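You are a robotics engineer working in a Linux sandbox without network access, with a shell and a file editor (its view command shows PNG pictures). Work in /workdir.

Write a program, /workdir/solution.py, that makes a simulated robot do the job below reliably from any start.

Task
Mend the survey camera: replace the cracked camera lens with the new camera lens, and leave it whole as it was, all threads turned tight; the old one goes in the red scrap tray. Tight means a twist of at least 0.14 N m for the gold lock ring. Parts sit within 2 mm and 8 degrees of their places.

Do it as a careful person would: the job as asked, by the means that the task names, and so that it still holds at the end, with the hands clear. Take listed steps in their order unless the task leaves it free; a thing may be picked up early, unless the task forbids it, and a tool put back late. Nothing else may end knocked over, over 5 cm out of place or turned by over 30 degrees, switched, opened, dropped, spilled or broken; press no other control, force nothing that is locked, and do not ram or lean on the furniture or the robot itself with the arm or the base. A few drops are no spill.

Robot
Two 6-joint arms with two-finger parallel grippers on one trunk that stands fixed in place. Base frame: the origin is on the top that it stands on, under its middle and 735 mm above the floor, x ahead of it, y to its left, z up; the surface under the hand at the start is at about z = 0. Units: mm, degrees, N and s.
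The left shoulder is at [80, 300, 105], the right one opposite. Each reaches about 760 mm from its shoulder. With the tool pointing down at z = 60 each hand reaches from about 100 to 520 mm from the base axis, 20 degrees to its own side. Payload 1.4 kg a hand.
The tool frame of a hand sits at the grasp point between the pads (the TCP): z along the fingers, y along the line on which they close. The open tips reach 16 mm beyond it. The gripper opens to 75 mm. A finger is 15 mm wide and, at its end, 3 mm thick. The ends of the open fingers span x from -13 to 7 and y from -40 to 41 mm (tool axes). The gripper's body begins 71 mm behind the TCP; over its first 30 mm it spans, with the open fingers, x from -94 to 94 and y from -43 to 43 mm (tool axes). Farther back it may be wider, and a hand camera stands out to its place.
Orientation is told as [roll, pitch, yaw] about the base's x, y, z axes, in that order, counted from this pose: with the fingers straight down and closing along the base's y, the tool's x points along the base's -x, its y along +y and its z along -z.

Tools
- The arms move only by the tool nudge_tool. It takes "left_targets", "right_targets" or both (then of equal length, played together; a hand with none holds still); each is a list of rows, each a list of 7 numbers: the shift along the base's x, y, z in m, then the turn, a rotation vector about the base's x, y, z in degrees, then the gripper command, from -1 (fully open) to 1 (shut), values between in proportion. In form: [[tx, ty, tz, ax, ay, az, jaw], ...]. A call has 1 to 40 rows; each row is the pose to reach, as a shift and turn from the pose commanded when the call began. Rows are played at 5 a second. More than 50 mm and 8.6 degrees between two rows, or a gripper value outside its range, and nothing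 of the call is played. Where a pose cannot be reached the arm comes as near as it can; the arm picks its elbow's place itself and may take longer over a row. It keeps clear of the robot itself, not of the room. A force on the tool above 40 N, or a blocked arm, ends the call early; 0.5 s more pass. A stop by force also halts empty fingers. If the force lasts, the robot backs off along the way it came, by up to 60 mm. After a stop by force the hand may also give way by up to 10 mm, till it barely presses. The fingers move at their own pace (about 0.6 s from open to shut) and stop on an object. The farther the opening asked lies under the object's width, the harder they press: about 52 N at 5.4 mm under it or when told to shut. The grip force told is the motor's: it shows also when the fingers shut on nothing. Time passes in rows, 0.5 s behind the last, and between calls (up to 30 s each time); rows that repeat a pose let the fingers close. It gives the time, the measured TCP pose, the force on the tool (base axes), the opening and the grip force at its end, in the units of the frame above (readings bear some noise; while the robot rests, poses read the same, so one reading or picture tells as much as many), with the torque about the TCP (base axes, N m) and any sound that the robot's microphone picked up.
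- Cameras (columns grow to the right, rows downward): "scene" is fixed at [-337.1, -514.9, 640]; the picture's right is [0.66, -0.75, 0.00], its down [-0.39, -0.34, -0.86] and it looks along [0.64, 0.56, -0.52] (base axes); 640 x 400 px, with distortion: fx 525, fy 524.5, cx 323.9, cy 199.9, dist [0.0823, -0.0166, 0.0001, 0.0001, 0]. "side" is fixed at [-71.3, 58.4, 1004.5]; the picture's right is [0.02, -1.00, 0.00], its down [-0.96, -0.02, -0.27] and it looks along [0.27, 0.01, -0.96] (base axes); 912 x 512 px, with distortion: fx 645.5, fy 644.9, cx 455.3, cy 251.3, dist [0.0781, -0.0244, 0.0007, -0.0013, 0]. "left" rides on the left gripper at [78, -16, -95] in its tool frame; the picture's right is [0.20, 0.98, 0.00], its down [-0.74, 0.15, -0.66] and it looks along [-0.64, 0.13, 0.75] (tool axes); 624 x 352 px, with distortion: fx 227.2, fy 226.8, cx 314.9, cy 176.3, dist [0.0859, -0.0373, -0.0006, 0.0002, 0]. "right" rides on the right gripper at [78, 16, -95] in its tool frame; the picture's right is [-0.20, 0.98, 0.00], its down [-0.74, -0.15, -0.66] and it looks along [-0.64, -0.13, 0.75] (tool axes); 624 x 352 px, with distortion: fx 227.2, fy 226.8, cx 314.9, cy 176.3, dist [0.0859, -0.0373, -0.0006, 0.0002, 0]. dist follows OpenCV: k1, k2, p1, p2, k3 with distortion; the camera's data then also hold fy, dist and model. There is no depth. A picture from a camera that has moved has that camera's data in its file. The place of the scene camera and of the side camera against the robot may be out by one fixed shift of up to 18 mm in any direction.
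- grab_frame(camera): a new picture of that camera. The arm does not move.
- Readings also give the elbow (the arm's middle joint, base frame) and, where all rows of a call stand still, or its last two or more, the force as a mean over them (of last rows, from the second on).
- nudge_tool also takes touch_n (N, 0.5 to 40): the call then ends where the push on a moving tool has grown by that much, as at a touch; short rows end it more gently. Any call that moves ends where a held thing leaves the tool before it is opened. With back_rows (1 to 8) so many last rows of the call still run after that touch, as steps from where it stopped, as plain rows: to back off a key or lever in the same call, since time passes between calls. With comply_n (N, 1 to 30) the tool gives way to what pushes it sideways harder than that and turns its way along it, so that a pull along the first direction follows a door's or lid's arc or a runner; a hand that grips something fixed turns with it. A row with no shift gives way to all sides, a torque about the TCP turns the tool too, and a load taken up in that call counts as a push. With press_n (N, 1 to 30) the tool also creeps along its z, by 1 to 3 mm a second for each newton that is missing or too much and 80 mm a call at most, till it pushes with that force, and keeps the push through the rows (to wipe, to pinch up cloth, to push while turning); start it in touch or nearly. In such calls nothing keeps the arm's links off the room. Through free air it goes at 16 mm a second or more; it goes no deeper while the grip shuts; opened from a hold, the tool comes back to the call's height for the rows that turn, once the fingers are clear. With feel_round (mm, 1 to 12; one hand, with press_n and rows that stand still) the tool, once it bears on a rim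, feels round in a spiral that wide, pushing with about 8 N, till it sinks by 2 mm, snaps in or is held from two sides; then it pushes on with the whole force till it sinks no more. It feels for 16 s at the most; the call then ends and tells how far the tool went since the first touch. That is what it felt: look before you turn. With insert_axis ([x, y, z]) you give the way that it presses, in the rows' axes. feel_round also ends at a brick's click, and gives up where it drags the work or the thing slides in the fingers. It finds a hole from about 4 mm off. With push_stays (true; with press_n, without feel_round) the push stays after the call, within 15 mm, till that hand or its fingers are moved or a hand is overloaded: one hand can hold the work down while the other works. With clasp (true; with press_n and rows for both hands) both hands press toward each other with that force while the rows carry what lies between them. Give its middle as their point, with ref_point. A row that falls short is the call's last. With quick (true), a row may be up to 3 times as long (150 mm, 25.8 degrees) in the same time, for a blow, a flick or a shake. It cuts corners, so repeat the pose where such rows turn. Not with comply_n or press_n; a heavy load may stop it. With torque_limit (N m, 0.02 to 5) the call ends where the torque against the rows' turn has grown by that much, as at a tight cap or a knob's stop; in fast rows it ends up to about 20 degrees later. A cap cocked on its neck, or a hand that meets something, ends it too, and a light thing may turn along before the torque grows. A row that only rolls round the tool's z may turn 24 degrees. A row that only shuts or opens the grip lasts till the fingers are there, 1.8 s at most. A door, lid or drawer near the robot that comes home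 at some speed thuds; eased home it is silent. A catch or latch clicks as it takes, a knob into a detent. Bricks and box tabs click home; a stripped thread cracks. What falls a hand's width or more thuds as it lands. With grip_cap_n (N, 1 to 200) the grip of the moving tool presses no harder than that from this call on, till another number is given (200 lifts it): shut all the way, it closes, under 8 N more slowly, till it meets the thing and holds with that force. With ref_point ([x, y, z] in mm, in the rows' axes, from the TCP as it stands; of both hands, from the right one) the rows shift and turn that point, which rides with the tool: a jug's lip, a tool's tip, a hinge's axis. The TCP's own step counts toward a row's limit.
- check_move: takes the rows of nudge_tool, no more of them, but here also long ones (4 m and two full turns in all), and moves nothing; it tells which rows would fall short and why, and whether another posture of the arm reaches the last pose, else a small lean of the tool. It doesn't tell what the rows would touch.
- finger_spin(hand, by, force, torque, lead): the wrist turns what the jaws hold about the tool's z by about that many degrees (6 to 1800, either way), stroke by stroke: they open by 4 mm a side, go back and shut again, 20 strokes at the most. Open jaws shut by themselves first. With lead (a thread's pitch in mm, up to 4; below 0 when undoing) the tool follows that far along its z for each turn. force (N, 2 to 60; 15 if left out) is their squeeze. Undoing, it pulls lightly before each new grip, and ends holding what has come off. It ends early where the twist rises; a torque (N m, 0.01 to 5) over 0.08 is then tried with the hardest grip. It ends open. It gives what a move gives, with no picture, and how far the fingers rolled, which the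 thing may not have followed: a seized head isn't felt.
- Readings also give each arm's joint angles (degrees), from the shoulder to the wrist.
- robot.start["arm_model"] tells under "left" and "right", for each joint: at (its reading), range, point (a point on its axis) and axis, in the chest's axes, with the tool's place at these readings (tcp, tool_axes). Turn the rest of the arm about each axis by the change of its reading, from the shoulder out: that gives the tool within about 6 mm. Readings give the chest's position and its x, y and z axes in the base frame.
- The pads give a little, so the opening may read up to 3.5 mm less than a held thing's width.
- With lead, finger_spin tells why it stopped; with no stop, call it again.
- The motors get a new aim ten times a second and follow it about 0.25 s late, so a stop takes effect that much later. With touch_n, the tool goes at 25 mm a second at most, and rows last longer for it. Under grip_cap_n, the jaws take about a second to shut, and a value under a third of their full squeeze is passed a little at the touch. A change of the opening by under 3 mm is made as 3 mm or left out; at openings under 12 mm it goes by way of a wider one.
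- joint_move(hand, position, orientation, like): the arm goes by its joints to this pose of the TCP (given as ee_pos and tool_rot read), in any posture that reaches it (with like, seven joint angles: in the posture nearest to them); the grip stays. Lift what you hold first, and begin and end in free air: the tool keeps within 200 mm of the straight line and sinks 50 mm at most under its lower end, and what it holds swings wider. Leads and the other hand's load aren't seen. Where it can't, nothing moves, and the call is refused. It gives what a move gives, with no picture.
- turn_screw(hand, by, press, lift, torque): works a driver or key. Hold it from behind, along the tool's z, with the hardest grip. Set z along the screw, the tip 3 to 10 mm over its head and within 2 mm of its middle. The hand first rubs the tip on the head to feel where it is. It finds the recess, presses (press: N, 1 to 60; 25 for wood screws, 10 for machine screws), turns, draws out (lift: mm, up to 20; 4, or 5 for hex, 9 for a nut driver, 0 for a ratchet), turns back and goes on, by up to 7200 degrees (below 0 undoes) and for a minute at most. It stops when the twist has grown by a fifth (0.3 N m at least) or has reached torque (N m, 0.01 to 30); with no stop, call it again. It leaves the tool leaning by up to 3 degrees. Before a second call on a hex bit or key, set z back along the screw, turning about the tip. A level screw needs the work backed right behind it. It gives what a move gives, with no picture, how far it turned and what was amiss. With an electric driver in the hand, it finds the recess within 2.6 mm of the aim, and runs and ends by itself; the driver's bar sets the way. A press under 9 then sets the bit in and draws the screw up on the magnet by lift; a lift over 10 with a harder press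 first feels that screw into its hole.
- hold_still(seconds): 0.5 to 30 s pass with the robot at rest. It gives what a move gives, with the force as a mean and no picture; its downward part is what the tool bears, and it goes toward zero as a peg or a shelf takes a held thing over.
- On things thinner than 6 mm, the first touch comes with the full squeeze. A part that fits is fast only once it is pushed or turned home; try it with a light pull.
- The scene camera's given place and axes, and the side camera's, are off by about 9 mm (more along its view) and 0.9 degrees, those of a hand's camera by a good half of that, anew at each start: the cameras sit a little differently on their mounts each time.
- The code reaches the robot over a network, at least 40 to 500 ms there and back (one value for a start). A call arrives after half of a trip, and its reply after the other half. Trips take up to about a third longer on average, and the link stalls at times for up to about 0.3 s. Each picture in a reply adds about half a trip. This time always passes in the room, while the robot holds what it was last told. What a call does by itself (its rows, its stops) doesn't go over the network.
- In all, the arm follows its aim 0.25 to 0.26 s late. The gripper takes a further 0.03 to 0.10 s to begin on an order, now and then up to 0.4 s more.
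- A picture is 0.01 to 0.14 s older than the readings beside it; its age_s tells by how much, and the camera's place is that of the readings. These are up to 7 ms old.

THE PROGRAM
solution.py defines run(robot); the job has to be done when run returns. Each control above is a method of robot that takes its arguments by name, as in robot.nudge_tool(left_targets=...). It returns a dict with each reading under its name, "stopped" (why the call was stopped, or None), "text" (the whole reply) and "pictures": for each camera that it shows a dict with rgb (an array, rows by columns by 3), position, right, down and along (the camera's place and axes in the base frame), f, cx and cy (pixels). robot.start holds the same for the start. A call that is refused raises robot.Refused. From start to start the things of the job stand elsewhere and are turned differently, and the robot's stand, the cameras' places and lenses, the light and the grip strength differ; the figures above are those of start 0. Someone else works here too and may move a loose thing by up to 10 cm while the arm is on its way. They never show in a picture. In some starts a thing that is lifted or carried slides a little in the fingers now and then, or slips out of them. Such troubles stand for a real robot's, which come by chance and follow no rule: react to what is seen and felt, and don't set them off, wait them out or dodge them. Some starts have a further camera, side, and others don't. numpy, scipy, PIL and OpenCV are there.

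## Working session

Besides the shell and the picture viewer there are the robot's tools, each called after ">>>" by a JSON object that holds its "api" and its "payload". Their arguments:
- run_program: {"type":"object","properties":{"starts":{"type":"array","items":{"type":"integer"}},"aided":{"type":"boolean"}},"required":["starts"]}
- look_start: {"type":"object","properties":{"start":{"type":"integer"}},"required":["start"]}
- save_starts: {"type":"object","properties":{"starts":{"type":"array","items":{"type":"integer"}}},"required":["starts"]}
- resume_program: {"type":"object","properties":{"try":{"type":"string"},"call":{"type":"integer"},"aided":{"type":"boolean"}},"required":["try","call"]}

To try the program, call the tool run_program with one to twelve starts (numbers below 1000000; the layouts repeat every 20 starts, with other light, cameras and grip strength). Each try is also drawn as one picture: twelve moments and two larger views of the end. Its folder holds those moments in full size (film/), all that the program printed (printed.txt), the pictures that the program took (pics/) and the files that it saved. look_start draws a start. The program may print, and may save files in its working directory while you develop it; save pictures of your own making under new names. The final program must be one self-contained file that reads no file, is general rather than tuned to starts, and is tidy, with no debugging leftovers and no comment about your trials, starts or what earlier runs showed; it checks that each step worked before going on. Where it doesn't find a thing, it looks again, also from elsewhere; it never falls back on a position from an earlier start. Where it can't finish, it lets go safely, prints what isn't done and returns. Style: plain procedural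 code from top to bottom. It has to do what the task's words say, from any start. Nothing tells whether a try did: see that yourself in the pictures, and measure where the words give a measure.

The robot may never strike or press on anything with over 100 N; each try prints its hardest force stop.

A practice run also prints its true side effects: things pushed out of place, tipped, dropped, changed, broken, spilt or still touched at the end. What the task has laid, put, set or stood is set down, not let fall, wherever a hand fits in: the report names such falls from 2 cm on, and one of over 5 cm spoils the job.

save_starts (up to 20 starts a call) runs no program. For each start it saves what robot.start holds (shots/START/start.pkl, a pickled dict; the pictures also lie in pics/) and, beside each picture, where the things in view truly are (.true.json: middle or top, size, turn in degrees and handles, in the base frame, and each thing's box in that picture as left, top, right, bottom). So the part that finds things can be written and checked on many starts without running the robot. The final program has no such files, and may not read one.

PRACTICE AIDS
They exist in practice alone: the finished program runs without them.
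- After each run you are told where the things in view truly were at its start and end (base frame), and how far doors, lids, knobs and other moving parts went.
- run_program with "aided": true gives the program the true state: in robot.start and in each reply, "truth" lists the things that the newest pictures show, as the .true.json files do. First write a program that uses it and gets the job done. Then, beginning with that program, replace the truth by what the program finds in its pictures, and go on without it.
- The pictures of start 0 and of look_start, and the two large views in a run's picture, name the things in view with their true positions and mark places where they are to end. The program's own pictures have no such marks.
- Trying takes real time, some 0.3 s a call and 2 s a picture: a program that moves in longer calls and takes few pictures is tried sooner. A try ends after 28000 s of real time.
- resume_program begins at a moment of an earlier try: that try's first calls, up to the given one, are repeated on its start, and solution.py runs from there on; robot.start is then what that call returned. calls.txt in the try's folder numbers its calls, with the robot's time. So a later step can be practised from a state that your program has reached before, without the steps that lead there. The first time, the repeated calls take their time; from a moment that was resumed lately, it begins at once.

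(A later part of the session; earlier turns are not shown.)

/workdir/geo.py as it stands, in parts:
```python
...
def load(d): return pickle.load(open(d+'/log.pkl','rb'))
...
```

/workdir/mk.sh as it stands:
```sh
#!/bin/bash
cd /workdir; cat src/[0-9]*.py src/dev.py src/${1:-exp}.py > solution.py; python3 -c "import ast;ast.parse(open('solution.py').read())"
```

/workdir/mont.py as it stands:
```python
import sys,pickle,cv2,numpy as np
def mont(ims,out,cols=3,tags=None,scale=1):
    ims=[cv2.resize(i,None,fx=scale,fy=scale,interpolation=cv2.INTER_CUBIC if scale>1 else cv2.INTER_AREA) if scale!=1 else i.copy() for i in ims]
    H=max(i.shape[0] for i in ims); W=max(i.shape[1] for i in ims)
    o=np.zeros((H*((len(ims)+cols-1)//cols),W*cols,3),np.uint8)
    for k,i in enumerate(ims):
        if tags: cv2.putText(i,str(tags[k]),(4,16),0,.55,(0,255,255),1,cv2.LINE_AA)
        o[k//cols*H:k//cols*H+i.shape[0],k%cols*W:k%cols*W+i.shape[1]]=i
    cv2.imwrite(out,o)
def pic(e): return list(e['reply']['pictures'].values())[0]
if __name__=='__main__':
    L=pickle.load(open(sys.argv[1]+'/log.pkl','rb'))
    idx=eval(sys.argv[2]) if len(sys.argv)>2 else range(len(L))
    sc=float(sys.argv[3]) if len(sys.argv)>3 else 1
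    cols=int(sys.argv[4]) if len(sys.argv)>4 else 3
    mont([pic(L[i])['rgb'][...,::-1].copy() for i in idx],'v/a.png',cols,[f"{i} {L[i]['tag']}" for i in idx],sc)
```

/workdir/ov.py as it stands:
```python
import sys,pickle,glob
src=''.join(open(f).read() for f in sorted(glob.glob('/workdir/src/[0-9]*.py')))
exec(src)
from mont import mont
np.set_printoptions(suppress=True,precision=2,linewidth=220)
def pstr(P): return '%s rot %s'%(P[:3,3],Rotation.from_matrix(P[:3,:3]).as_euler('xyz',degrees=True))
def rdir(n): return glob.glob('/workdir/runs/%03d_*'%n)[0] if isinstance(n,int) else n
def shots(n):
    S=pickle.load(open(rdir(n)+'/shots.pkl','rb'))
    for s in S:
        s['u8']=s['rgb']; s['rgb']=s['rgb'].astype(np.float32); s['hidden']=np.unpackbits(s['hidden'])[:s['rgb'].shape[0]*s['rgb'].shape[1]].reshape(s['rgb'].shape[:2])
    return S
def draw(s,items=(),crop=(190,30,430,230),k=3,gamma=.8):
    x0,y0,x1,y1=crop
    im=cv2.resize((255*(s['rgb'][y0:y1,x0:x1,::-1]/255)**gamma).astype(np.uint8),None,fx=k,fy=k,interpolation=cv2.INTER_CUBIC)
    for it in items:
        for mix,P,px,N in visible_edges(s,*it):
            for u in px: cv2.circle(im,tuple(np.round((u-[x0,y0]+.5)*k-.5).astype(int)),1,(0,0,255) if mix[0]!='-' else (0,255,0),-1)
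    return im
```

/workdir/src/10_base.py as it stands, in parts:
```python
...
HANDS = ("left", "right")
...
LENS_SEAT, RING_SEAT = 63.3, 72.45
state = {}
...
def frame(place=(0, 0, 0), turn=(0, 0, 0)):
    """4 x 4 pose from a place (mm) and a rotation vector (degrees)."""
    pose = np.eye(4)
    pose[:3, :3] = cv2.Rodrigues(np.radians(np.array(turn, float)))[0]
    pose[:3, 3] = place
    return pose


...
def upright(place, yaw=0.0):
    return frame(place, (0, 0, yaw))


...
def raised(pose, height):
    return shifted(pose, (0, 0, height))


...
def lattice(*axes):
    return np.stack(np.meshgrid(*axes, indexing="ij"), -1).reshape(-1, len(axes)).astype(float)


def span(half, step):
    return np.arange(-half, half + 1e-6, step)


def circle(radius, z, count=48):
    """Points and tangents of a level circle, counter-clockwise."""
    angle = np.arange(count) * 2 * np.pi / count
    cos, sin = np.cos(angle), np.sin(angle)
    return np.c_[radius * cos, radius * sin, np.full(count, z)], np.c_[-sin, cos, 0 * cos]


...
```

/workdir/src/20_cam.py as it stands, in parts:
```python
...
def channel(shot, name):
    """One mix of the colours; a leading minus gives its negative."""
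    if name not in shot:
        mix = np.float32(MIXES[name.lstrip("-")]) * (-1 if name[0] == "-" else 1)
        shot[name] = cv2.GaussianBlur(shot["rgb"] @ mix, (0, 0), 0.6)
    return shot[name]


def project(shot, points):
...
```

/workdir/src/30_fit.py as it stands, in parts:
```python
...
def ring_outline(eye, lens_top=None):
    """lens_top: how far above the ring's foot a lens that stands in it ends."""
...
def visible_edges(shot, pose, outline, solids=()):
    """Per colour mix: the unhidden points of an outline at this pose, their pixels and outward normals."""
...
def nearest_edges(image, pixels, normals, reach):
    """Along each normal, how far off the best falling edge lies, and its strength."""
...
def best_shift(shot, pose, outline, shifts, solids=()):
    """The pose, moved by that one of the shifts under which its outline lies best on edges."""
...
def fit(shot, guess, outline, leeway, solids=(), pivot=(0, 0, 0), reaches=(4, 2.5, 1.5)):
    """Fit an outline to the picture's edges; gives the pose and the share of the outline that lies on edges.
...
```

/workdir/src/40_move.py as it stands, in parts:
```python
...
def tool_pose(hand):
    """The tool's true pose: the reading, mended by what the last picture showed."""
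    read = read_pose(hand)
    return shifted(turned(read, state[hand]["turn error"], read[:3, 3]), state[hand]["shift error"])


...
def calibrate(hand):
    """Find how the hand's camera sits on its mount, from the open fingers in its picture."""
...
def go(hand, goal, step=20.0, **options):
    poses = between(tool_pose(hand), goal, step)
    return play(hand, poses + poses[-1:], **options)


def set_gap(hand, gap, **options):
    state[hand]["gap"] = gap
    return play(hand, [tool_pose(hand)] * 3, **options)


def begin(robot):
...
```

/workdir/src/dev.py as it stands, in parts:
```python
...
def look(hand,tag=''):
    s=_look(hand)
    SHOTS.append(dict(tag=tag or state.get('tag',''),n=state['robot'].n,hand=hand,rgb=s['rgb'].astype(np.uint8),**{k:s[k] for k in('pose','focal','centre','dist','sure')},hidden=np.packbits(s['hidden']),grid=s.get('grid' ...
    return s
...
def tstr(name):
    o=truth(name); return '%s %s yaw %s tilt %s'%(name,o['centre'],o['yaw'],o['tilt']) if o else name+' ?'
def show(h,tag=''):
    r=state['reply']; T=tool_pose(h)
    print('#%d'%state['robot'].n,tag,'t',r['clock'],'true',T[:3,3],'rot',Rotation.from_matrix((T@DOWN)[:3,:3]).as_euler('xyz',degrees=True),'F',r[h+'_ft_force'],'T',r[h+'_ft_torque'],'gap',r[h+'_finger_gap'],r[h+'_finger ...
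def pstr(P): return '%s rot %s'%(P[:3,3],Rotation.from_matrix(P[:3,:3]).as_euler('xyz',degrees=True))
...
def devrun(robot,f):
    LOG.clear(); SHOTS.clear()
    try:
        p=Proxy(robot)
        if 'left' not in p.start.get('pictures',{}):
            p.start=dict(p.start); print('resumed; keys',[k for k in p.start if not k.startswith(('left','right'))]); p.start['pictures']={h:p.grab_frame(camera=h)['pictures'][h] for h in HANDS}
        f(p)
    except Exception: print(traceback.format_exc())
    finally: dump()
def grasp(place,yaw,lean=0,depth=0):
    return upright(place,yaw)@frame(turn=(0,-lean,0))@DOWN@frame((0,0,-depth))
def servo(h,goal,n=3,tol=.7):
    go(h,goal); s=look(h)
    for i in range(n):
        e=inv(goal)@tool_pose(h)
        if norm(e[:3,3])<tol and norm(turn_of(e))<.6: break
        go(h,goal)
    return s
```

```bash
cd /workdir && head -3 runs/007_start0/calls.txt; tail -3 runs/007_start0/calls.txt; cat > src/exp.py <<'E'
def exp(robot):
    begin(robot); h='left'
    state[h]['gap']=62
    set_gap(h,75)
    print(calibrate(h),pstr(state[h]['mount'])); s=look(h); print(state['grid origin']); show(h)
    c=np.array([230,92,0.])
    V=best_shift(s,upright(c),vise_outline,lattice(span(15,1),span(15,1),[0]))
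    V,sh=fit(s,V,vise_outline,(5,5,0,0,0,3)); print('vise',pstr(V),sh); c=V[:3,3]
    def ring(s,z):
        ol=lambda e:ring_outline(e,102-z)
        P=best_shift(s,upright(c+[0,0,z]),ol,lattice([0],[0],span(6,.5)))
        P,sh=fit(s,P,ol,(3,3,3,5,5,0)); print('   ring',pstr(P),round(sh,2),tstr('gold')); return P
    z=3
    G=lambda yaw,z=0:grasp(c+[0,0,RING_SEAT+7+z],yaw,0,9.5)
    servo(h,G(-50,z)); s=look(h); ring(s,RING_SEAT+z)
    set_gap(h,0,grip_cap_n=20); show(h,'shut')
    for dz in (8,16,24,40):
        go(h,G(-50,z+dz),step=4); s=look(h); show(h,'up'); ring(s,RING_SEAT+z+dz); print(tstr('crack'))
    spot=np.array([140,230,0.])
    W=lambda z:grasp(spot+[0,0,7+z],-50,0,9.5)
    go(h,W(115)); go(h,W(20)); s=look(h); go(h,W(20))
    go(h,W(-6),touch_n=5); show(h,'down'); print(state['reply']['text']); look(h); print(tstr('gold'))
    set_gap(h,70); look(h); print(tstr('gold'))
    go(h,W(60)); look(h); go(h,W(120))
    L=lambda yaw,z=0:grasp(c+[0,0,LENS_SEAT+30+z],yaw,0,7.5)
    go(h,L(-50,35)); s=look(h)
    def lens(s,z):
        P=best_shift(s,upright(c+[0,0,z]),lens_outline,lattice(span(2,1),span(2,1),span(4,1)))
        P,sh=fit(s,P,lens_outline,(3,3,3,5,5,0)); print('   lens',pstr(P),round(sh,2),tstr('crack')); return P
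    lens(s,LENS_SEAT)
    set_gap(h,48); s=servo(h,L(-50)); s=look(h); lens(s,LENS_SEAT)
    set_gap(h,0,grip_cap_n=20); show(h,'shut'); s=look(h); lens(s,LENS_SEAT)
    for dz in (4,8,12,16,24,40):
        go(h,L(-50,dz),step=4); s=look(h); show(h,'up'); lens(s,LENS_SEAT+dz)
    for yaw,back in ((-50,30),(-50,60),(0,40),(-110,40)):
        go(h,L(yaw,40)@frame((back,0,0))); look(h)
        go(h,L(yaw,40)@frame((-back,0,0))); look(h)
def run(robot): devrun(robot,exp)
E
./mk.sh
```

```text
1 2.4 s nudge_tool
2 2.4 s grab_frame
3 2.8 s grab_frame
226 267.8 s nudge_tool
227 268.8 s nudge_tool
228 269.7 s nudge_tool
```

>>> {"api": "resume_program", "payload": {"try": "007_start0", "call": 228, "aided": true}}

```text
start 0: the program ran to its end; ended at 331 s after 70 calls; force stops 0; side effects: optic cracked is still touched; picture: runs/008_start0/film.png
truly, at the start (base frame, mm): new camera lens middle [150.0, 25.0, 20.0], turned 8.0 degrees; gold lock ring middle [230.0, 100.0, 79.0], turned -90.0 degrees; cracked camera lens middle [230.0, 100.0, 83.0], turned -90.0 degrees; optic scrap top [200.0, -135.0, 4.0], turned -94.0 degrees; black cell carrier middle [470.0, -420.0, 49.0], turned -100.0 degrees; leaflet middle [512.0, 142.0, 133.0], turned -90.0 degrees; red motor arm middle [570.0, -220.0, 25.0], turned 170.0 degrees; red scrap tray middle [200.0, -135.0, 15.0], turned -94.0 degrees
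truly, at the end (base frame, mm): new camera lens middle [150.0, 25.0, 20.0], turned 8.0 degrees; gold lock ring middle [133.0, 238.0, 7.0], turned -105.0 degrees; cracked camera lens middle [217.0, 69.0, 124.0], turned -152.0 degrees; optic scrap top [200.0, -135.0, 4.0], turned -94.0 degrees; black cell carrier middle [470.0, -420.0, 49.0], turned -100.0 degrees; red motor arm middle [570.0, -220.0, 25.0], turned 170.0 degrees; red scrap tray middle [200.0, -135.0, 15.0], turned -94.0 degrees; leaflet middle [512.0, 142.0, 133.0], turned -90.0 degrees
e arm would meet the robot's body; short by 19.0 mm and 0.0 degrees)
right_ee_pos: [399.4, -296.8, 130.4]
right_tool_rot: [0.4, -0.4, -0.4]
right_ft_force: [0.4, 0.2, -0.6]
right_ft_torque: [0.02, 0.01, -0.04]
right_finger_gap: 74.9
right_finger_force: 0.0
right_joint angles: [0.2, 24.8, 0.0, 72.9, 81.9, 89.6, 0.6]
right_elbow: [190.9, -299.1, 345.0]
left joints allow a turn about the tool's z of: [90.0, -100.0]
chest position: [-0.1, -0.0, 105.0]
chest axes: [[1.0, 0.0, 0.0], [0.0, 1.0, 0.0], [0.0, 0.0, 1.0]]
gold [135.0, 241.0, 108.0] yaw -105.0 tilt 0
gold [133.0, 238.0, 7.0] yaw -105.0 tilt 0
   lens [231.98  91.57  63.47] rot [0.75 0.17 0.  ] 0.57 crack [230.0, 100.0, 83.0] yaw -90.0 tilt 0
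   lens [231.46  90.31  63.67] rot [-1.9   0.08 -0.  ] 0.52 crack [230.0, 100.0, 83.0] yaw -90.0 tilt 0
#41 shut t 305.7 true [231.91  89.94  99.95] rot [  0.12  -0.1  -50.07] F [0.5, -0.8, 1.7] T [-0.01, 0.03, 0.02] gap 29.1 19.3 stop None 
   lens [232.59  87.52  63.58] rot [-6.7  -3.47  0.2 ] 0.57 crack [230.0, 100.0, 83.0] yaw -90.0 tilt 0
#44 up t 307.1 true [232.36  90.18 102.63] rot [  0.2   -0.14 -49.96] F [-0.6, -0.6, -2.6] T [-0.02, -0.04, -0.04] gap 29.1 18.6 stop None 
   lens [232.5   87.58  66.13] rot [-6.42 -3.04  0.17] 0.6 crack [230.0, 100.0, 85.0] yaw -90.0 tilt 0
#46 up t 308.4 true [232.24  90.2  109.78] rot [  0.18  -0.15 -49.96] F [-0.7, 1.1, -1.7] T [0.02, -0.07, 0.02] gap 29.1 18.9 stop None 
   lens [232.42  87.43  73.17] rot [-6.54 -2.97  0.17] 0.56 crack [230.0, 100.0, 92.0] yaw -90.0 tilt 0
#48 up t 309.5 true [232.05  90.44 113.77] rot [ -0.31  -0.01 -49.67] F [-1.8, 1.2, -2.5] T [-0.02, -0.03, 0.05] gap 29.1 18.8 stop None 
   lens [231.78  87.67  77.37] rot [-6.77 -2.27  0.13] 0.6 crack [229.0, 100.0, 96.0] yaw -90.0 tilt 0
#50 up t 310.6 true [231.41  91.12 114.55] rot [ -0.33   0.11 -49.66] F [0.5, -0.3, -2.4] T [-0.02, -0.03, 0.0] gap 29.1 19.2 stop None 
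   lens [231.15  88.53  78.01] rot [-6.27 -2.3   0.13] 0.57 crack [229.0, 101.0, 97.0] yaw -90.0 tilt 0
#52 up t 312.2 true [231.59  91.08 125.1 ] rot [ -0.34   0.1  -49.73] F [-0.8, 0.2, -3.4] T [-0.03, 0.0, 0.04] gap 29.1 18.8 stop None 
   lens [231.29  88.36  88.36] rot [-6.4  -1.97  0.11] 0.62 crack [229.0, 100.0, 108.0] yaw -90.0 tilt 0
#54 up t 313.9 true [230.4   90.1  141.17] rot [ -0.32   0.04 -50.15] F [-0.3, 0.3, -2.0] T [-0.01, 0.02, 0.03] gap 29.1 19.2 stop None 
   lens [230.03  87.56 104.11] rot [-5.69 -1.38  0.07] 0.64 crack [228.0, 100.0, 124.0] yaw -90.0 tilt 0
```

```bash
cd /workdir && head -30 runs/008_start0/printed.txt | cut -c1-260; python3 - <<'E'
from ov import *
S=shots(8); print(len(S),[s['n'] for s in S])
mont([draw(s,crop=(170,10,470,260),k=2) for s in S[2:14]],'v/a.png',3,[str(s['n']) for s in S[2:14]],1)
mont([draw(s,crop=(170,10,470,260),k=2) for s in S[-12:]],'v/b.png',3,[str(s['n']) for s in S[-12:]],1)
E
```

```text
resumed; keys ['stopped', 'text', 'clock', 'chest position', 'chest axes', 'truth', 'pictures', 'arm_model']
True [  81.86  -13.22 -102.81] rot [-41.15   0.22  78.3 ]
[-3.32 -8.85]
#5  t 271.1 true [230.7   91.43  90.54] rot [ -0.25  -0.29 -90.79] F [-0.1, -0.6, -0.5] T [0.05, -0.01, -0.05] gap 74.9 0.1 stop None 
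vise [232.    90.94   0.  ] rot [ 0.    0.   -0.21] 0.9154929577464789
   ring [232.59  90.54  74.33] rot [-1.37 -1.1   0.01] 0.9 gold [230.0, 100.0, 82.0] yaw -106.0 tilt 0
#12 shut t 279.5 true [232.74  90.98  92.13] rot [ -0.19   0.21 -49.54] F [-0.7, -0.1, 0.2] T [0.0, -0.01, 0.01] gap 48.9 20.4 stop None 
#14 up t 280.7 true [232.18  90.89  97.2 ] rot [ -0.22   0.24 -50.05] F [0.7, -0.8, -1.4] T [-0.02, 0.01, 0.04] gap 48.9 20.2 stop None 
   ring [232.29  90.67  79.01] rot [-0.87 -0.5   0.  ] 0.92 gold [230.0, 100.0, 87.0] yaw -106.0 tilt 0
crack [230.0, 100.0, 83.0] yaw -90.0 tilt 0
#16 up t 282.2 true [232.64  90.53 108.12] rot [ -0.24   0.21 -50.17] F [0.2, -0.3, -3.3] T [-0.02, -0.04, 0.02] gap 48.9 20.4 stop None 
   ring [232.47  90.53  90.15] rot [-0.    0.43 -0.  ] 0.83 gold [230.0, 100.0, 98.0] yaw -106.0 tilt 0
crack [230.0, 100.0, 83.0] yaw -90.0 tilt 0
#18 up t 283.5 true [231.14  90.65 116.27] rot [ -0.22  -0.26 -50.48] F [-0.9, 0.1, -1.8] T [-0.01, 0.04, 0.03] gap 48.9 20.4 stop None 
   ring [231.42  90.24  97.61] rot [-1.27 -0.84  0.01] 0.79 gold [229.0, 100.0, 106.0] yaw -106.0 tilt 0
crack [230.0, 100.0, 83.0] yaw -90.0 tilt 0
#20 up t 285.2 true [231.56  90.86 132.38] rot [  0.02  -0.2  -50.51] F [-1.5, 1.8, -2.0] T [0.01, -0.03, -0.02] gap 48.9 20.5 stop None 
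   ring [231.96  90.39 113.54] rot [-1.05 -1.37  0.01] 0.77 gold [229.0, 100.0, 122.0] yaw -106.0 tilt 0
crack [230.0, 100.0, 83.0] yaw -90.0 tilt 0
#25 down t 290.4 true [137.5  231.85 117.81] rot [ -0.1    0.65 -49.47] F [0.8, -0.9, 1.5] T [0.01, 0.06, 0.04] gap 48.9 20.6 stop None 
clock: 290.4
left_ee_pos: [130.7, 234.3, 116.8]
left_tool_rot: [-2.4, -1.1, -49.5]
left_ft_force: [0.8, -0.9, 1.5]
left_ft_torque: [0.01, 0.06, 0.04]
left_finger_gap: 48.9
left_finger_force: 20.6
left_joint angles: [41.9, -30.5, 0.0, 128.5, 81.3, 87.4, -7.5]
left_elbow: [-25.2, 376.0, 332.0]
left hand out of reach, approached as far as the arm can: row 1 (row 1: the arm would meet the robot's body; short by 19.0 mm and 0.0 degrees)
29 [5, 7, 11, 14, 16, 18, 20, 23, 26, 28, 30, 33, 36, 40, 42, 44, 46, 48, 50, 52, 54, 56, 58, 60, 62, 64, 66, 68, 70]
```

View /workdir/v/a.png

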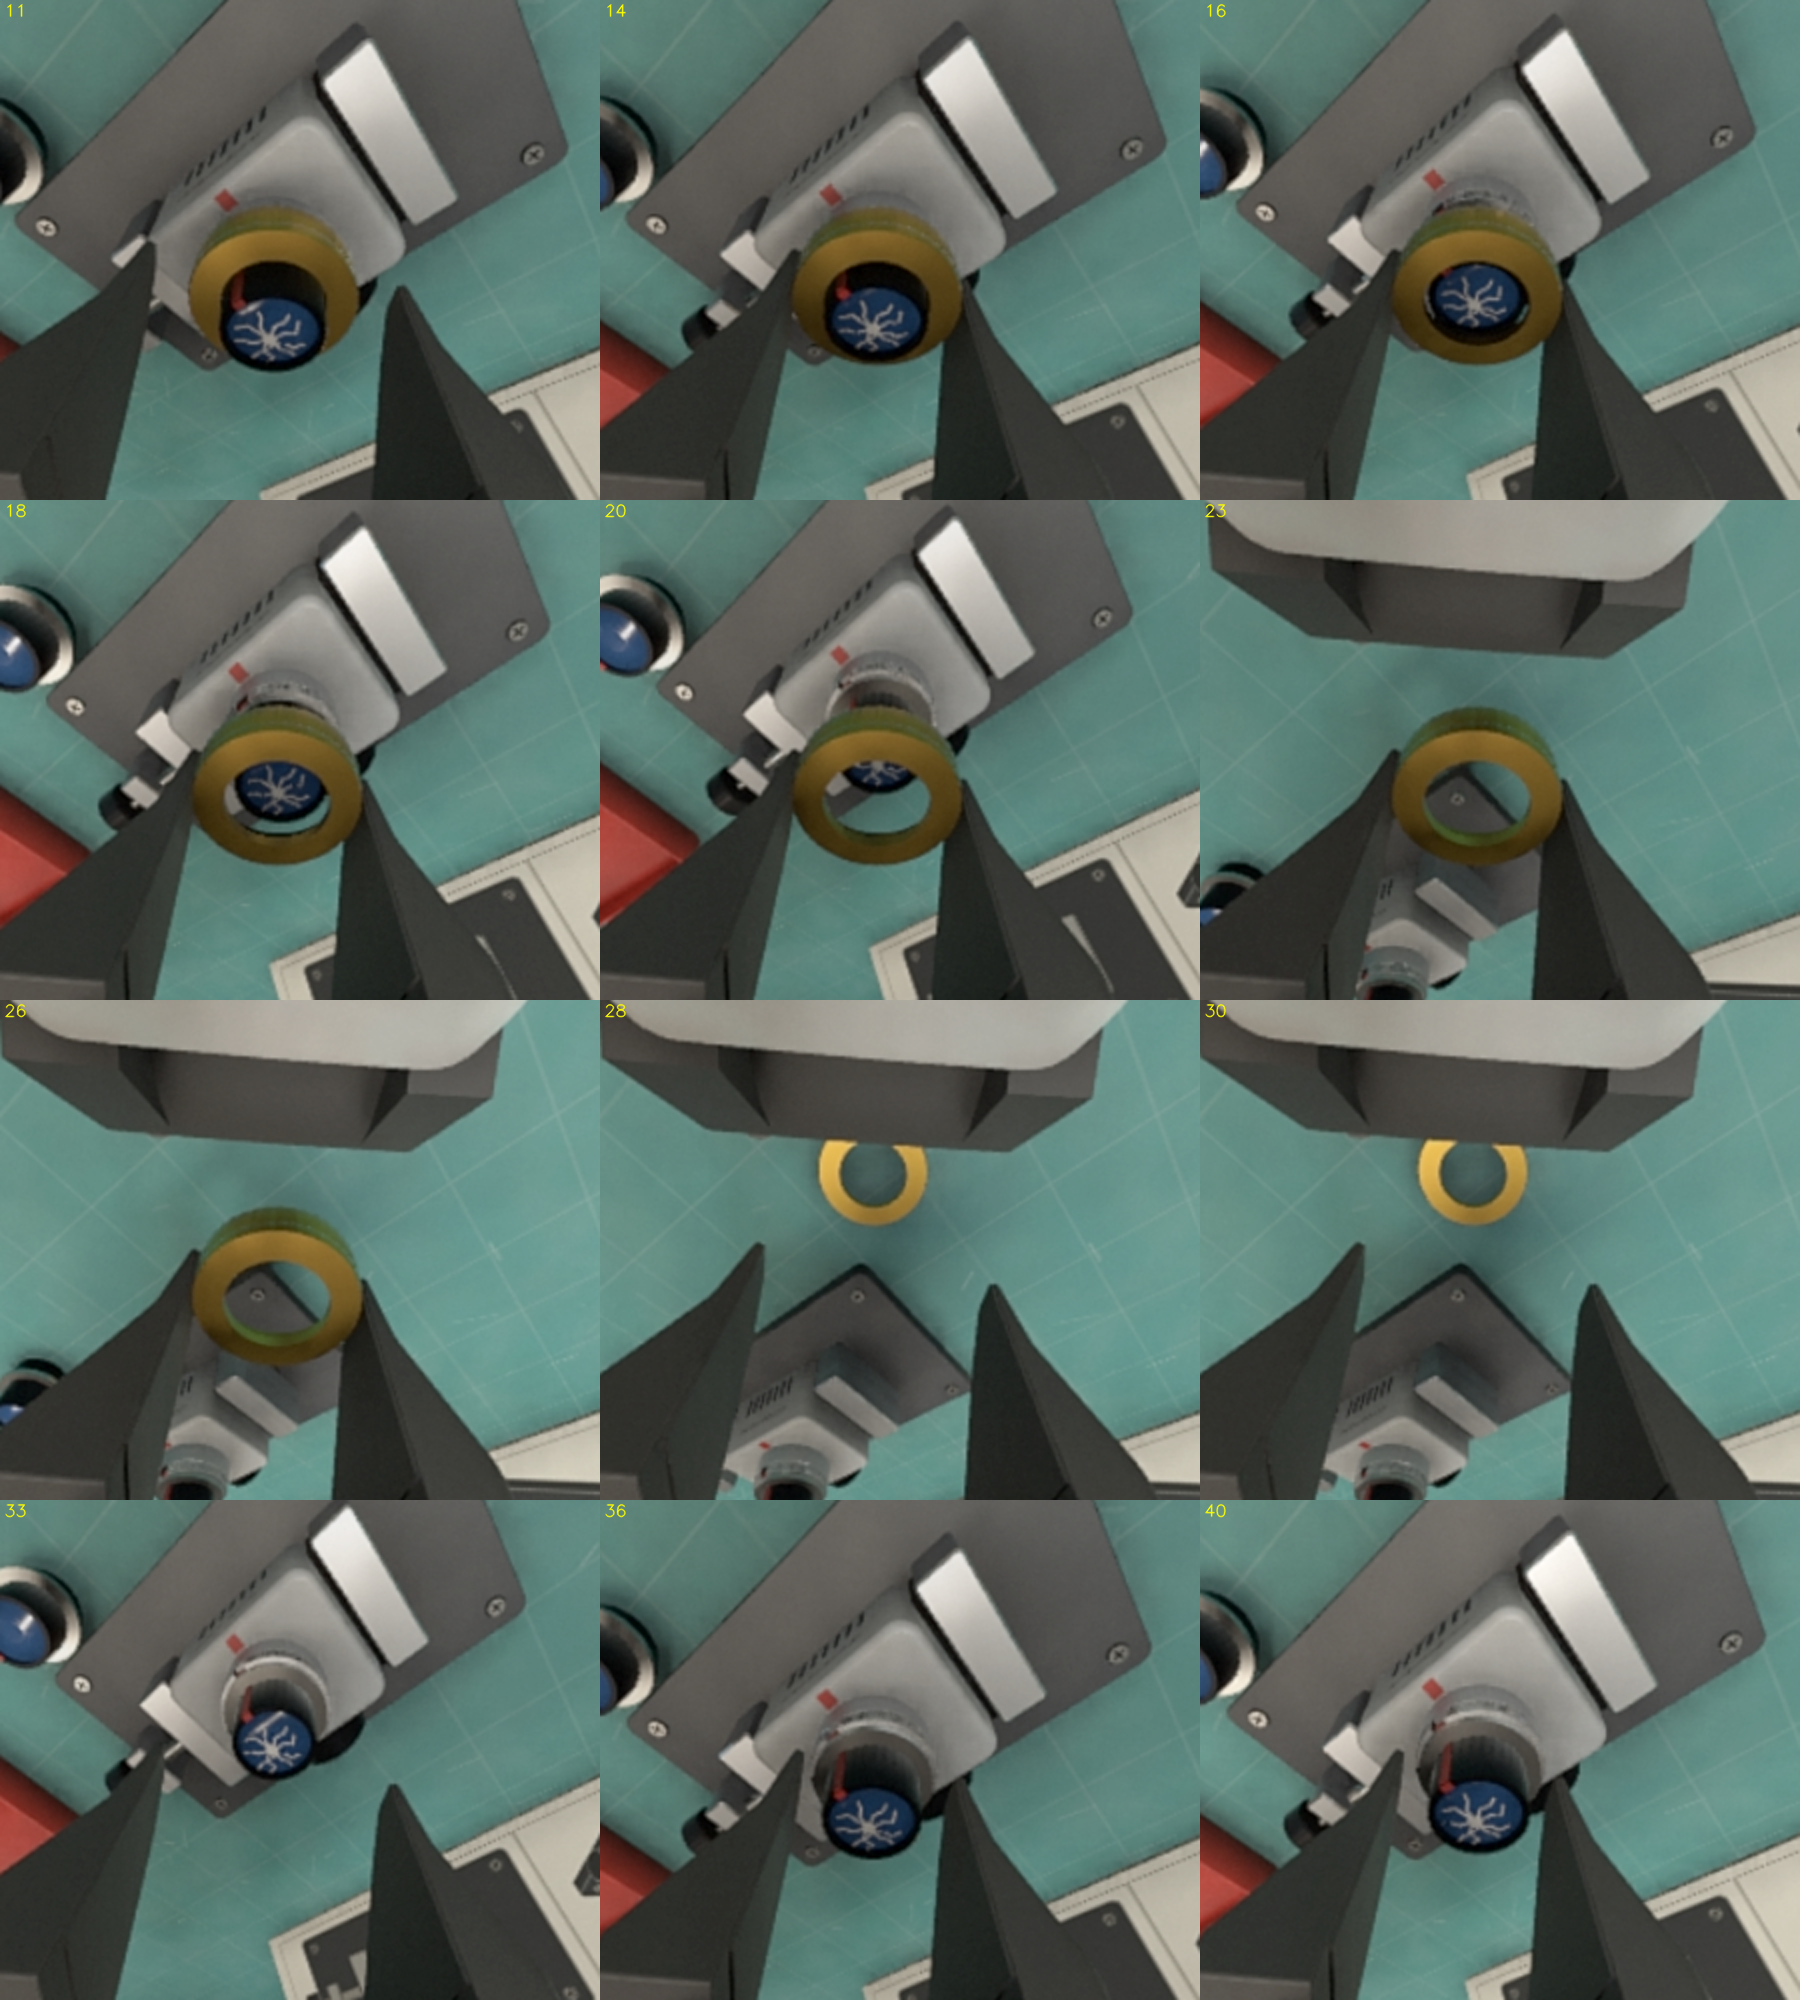

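View /workdir/v/b.png

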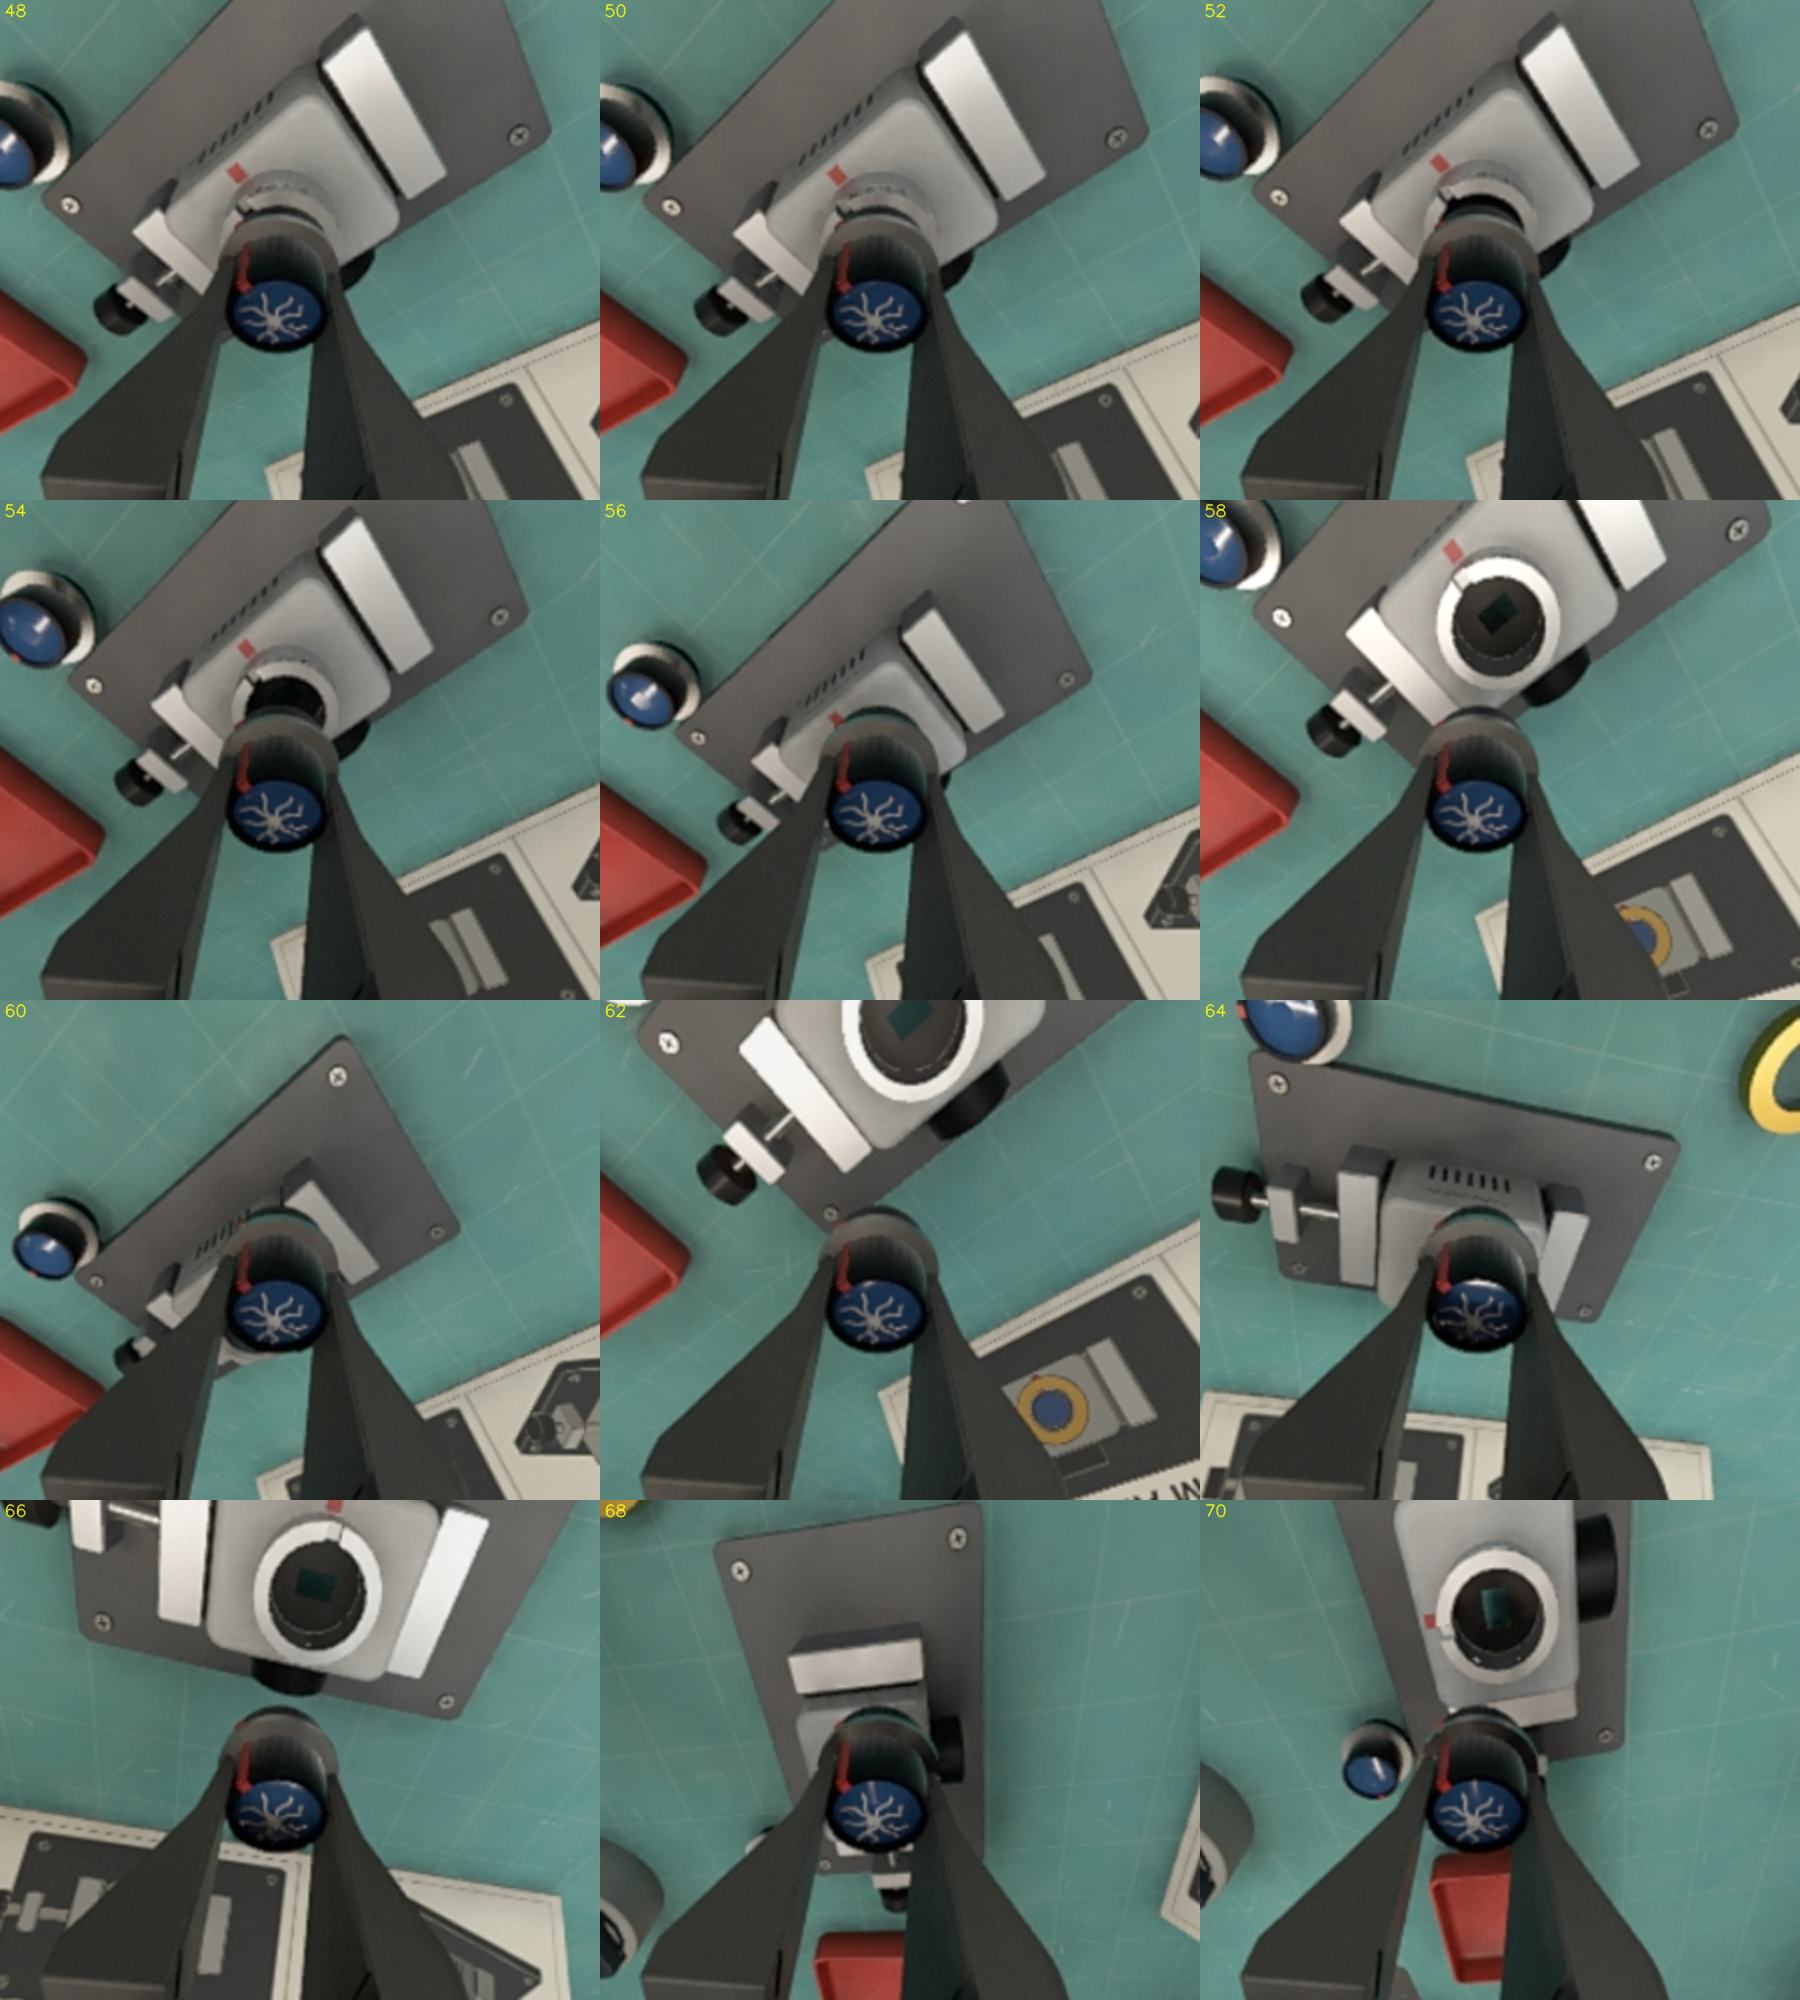

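```bash
cd /workdir && python3 - <<'E'
from ov import *
S={s['n']:s for s in shots(8)}
ims=[draw(S[58],crop=(270,20,370,120),k=6),draw(S[66],crop=(280,5,380,105),k=6),draw(S[70],crop=(270,20,370,120),k=6),draw(S[54],crop=(260,75,360,175),k=6,gamma=.6),draw(S[50],crop=(260,85,360,185),k=6,gamma=.6),draw(S[40],crop=(260,90,360,190),k=6,gamma=.6)]
mont(ims,'v/a.png',3,list('abcdef'),1)
E
```

```text
(no output)
```

View /workdir/v/a.png

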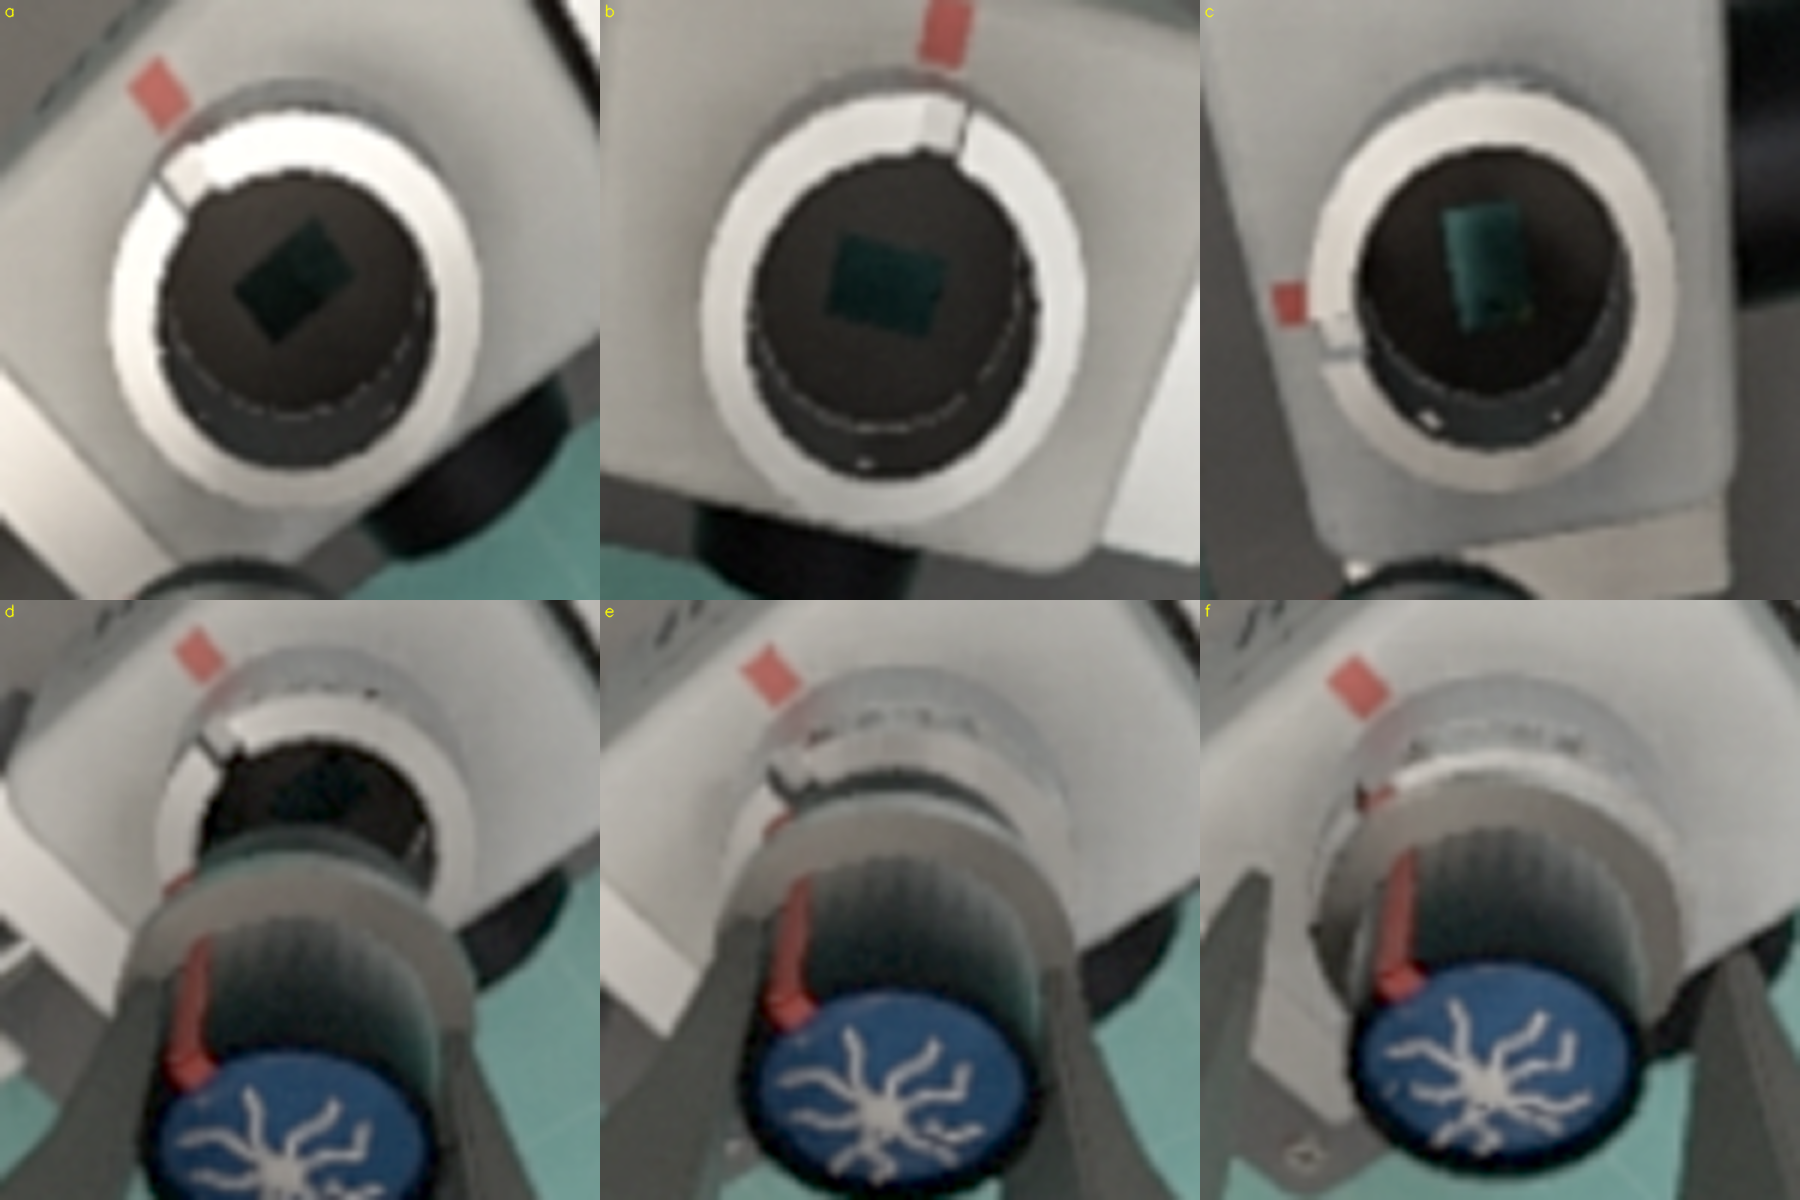

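```bash
cd /workdir && python3 - <<'E'
from ov import *
S={s['n']:s for s in shots(8)}
print(np.round(S[70]['mount'],5).tolist())
# mount geometry: triangulate circles
from scipy.optimize import least_squares
c=np.array([232,90.9,0])
def ol(r1,r2,z): return lambda e:[("-light",*circle(r1,z,60),[]),("light",*circle(r2,z,60),[])]
x=np.array([232,90.9,78,15.5,20.3])
for it in range(4):
    obs=[]
    for n in (58,66,70):
        s=S[n]; P=upright([*x[:2],0])
        for k,(mix,pts,px,N) in enumerate(visible_edges(s,P,ol(x[3],x[4],x[2]))):
            o,st=nearest_edges(channel(s,mix),px,N,4 if it<2 else 2)
            obs.append((s,k,pts/np.hypot(pts[:,0],pts[:,1])[:,None]*[1,1,0],px+N*o[:,None],N,np.clip(st/10,0,1)))
    f=lambda x:np.hstack([w*np.sum((project(s,u*x[3+k]+[x[0],x[1],x[2]])-h)*N,1) for s,k,u,h,N,w in obs])
    r=least_squares(f,x,loss='cauchy',f_scale=.3); x=r.x; print(x,np.median(np.abs(r.fun)))
E
cat > src/exp.py <<'E'
def exp(robot):
    begin(robot); h='left'
    S=pickle.load(open('/workdir/runs/008_start0/shots.pkl','rb'))
    state[h].update(gap=0,mount=S[-1]['mount'],calibrated=True); state['grid origin']=np.array([-3.32,-8.85])
    look(h); show(h)
    c=np.array([231.9,90.3,0.])
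    L=lambda z,dx=0,dy=0,dyaw=0:grasp(c+[dx,dy,100+z],-50+dyaw)
    for off in ((0,0,0),(1.2,0,0),(0,-1.5,0),(-2.5,0,0),(0,0,3),(0,0,-3),(0,0,6),(0,0,-6)):
        print('OFFSET',off)
        servo(h,L(22,*off)); look(h); servo(h,L(20,*off),tol=.4); show(h,'above')
        go(h,L(-5,*off),touch_n=8); look(h); show(h,'in'); print(tstr('crack'))
        go(h,raised(tool_pose(h),25),step=5); look(h); show(h,'out'); print(tstr('crack'))
def run(robot): devrun(robot,exp)
E
./mk.sh
```

```text
[[0.20281, -0.73783, -0.6438, 81.86008], [0.97921, 0.15018, 0.13635, -13.22252], [-0.00392, -0.65807, 0.75295, -102.8098], [0.0, 0.0, 0.0, 1.0]]
[232.04  91.25  78.03  16.09  20.96] 0.17687709461862838
[232.04  91.25  78.02  16.08  20.96] 0.17910337489087302
[232.04  91.25  78.01  16.09  20.96] 0.18109225967525877
[232.04  91.26  78.02  16.09  20.96] 0.17353588691551175
```

>>> {"api": "resume_program", "payload": {"try": "008_start0", "call": 298, "aided": true}}

```text
start 0: the program ran to its end; ended at 331 s after 0 calls; force stops 0; side effects: optic cracked is still touched; picture: runs/009_start0/film.png
truly, at the start (base frame, mm): new camera lens middle [150.0, 25.0, 20.0], turned 8.0 degrees; gold lock ring middle [230.0, 100.0, 79.0], turned -90.0 degrees; cracked camera lens middle [230.0, 100.0, 83.0], turned -90.0 degrees; optic scrap top [200.0, -135.0, 4.0], turned -94.0 degrees; black cell carrier middle [470.0, -420.0, 49.0], turned -100.0 degrees; leaflet middle [512.0, 142.0, 133.0], turned -90.0 degrees; red motor arm middle [570.0, -220.0, 25.0], turned 170.0 degrees; red scrap tray middle [200.0, -135.0, 15.0], turned -94.0 degrees
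truly, at the end (base frame, mm): new camera lens middle [150.0, 25.0, 20.0], turned 8.0 degrees; gold lock ring middle [133.0, 238.0, 7.0], turned -105.0 degrees; cracked camera lens middle [217.0, 69.0, 124.0], turned -152.0 degrees; optic scrap top [200.0, -135.0, 4.0], turned -94.0 degrees; black cell carrier middle [470.0, -420.0, 49.0], turned -100.0 degrees; red motor arm middle [570.0, -220.0, 25.0], turned 170.0 degrees; red scrap tray middle [200.0, -135.0, 15.0], turned -94.0 degrees; leaflet middle [512.0, 142.0, 133.0], turned -90.0 degrees
Traceback (most recent call last):
  File "solution.py", line 531, in devrun
    f(p)
    ~^^^
  File "solution.py", line 544, in exp
    begin(robot); h='left'
    ~~~~~^^^^^^^
  File "solution.py", line 490, in begin
    mount = inv(read_pose(hand)) @ given_pose(robot.start["pictures"][hand])
                                              ~~~~~~~~~~~~~~~~~~~~~~~^^^^^^
KeyError: 'right'
```

```bash
cd /workdir && python3 - <<'E'
s=open('src/dev.py').read()
s=s.replace("if 'left' not in p.start.get('pictures',{}):","if not all(h in p.start.get('pictures',{}) for h in HANDS):")
s=s.replace("p.start=dict(p.start); print('resumed; keys',[k for k in p.start if not k.startswith(('left','right'))]);","p.start={**p.start,**p.hold_still(seconds=.5)};")
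open('src/dev.py','w').write(s)
E
./mk.sh
```

```text
(no output)
```

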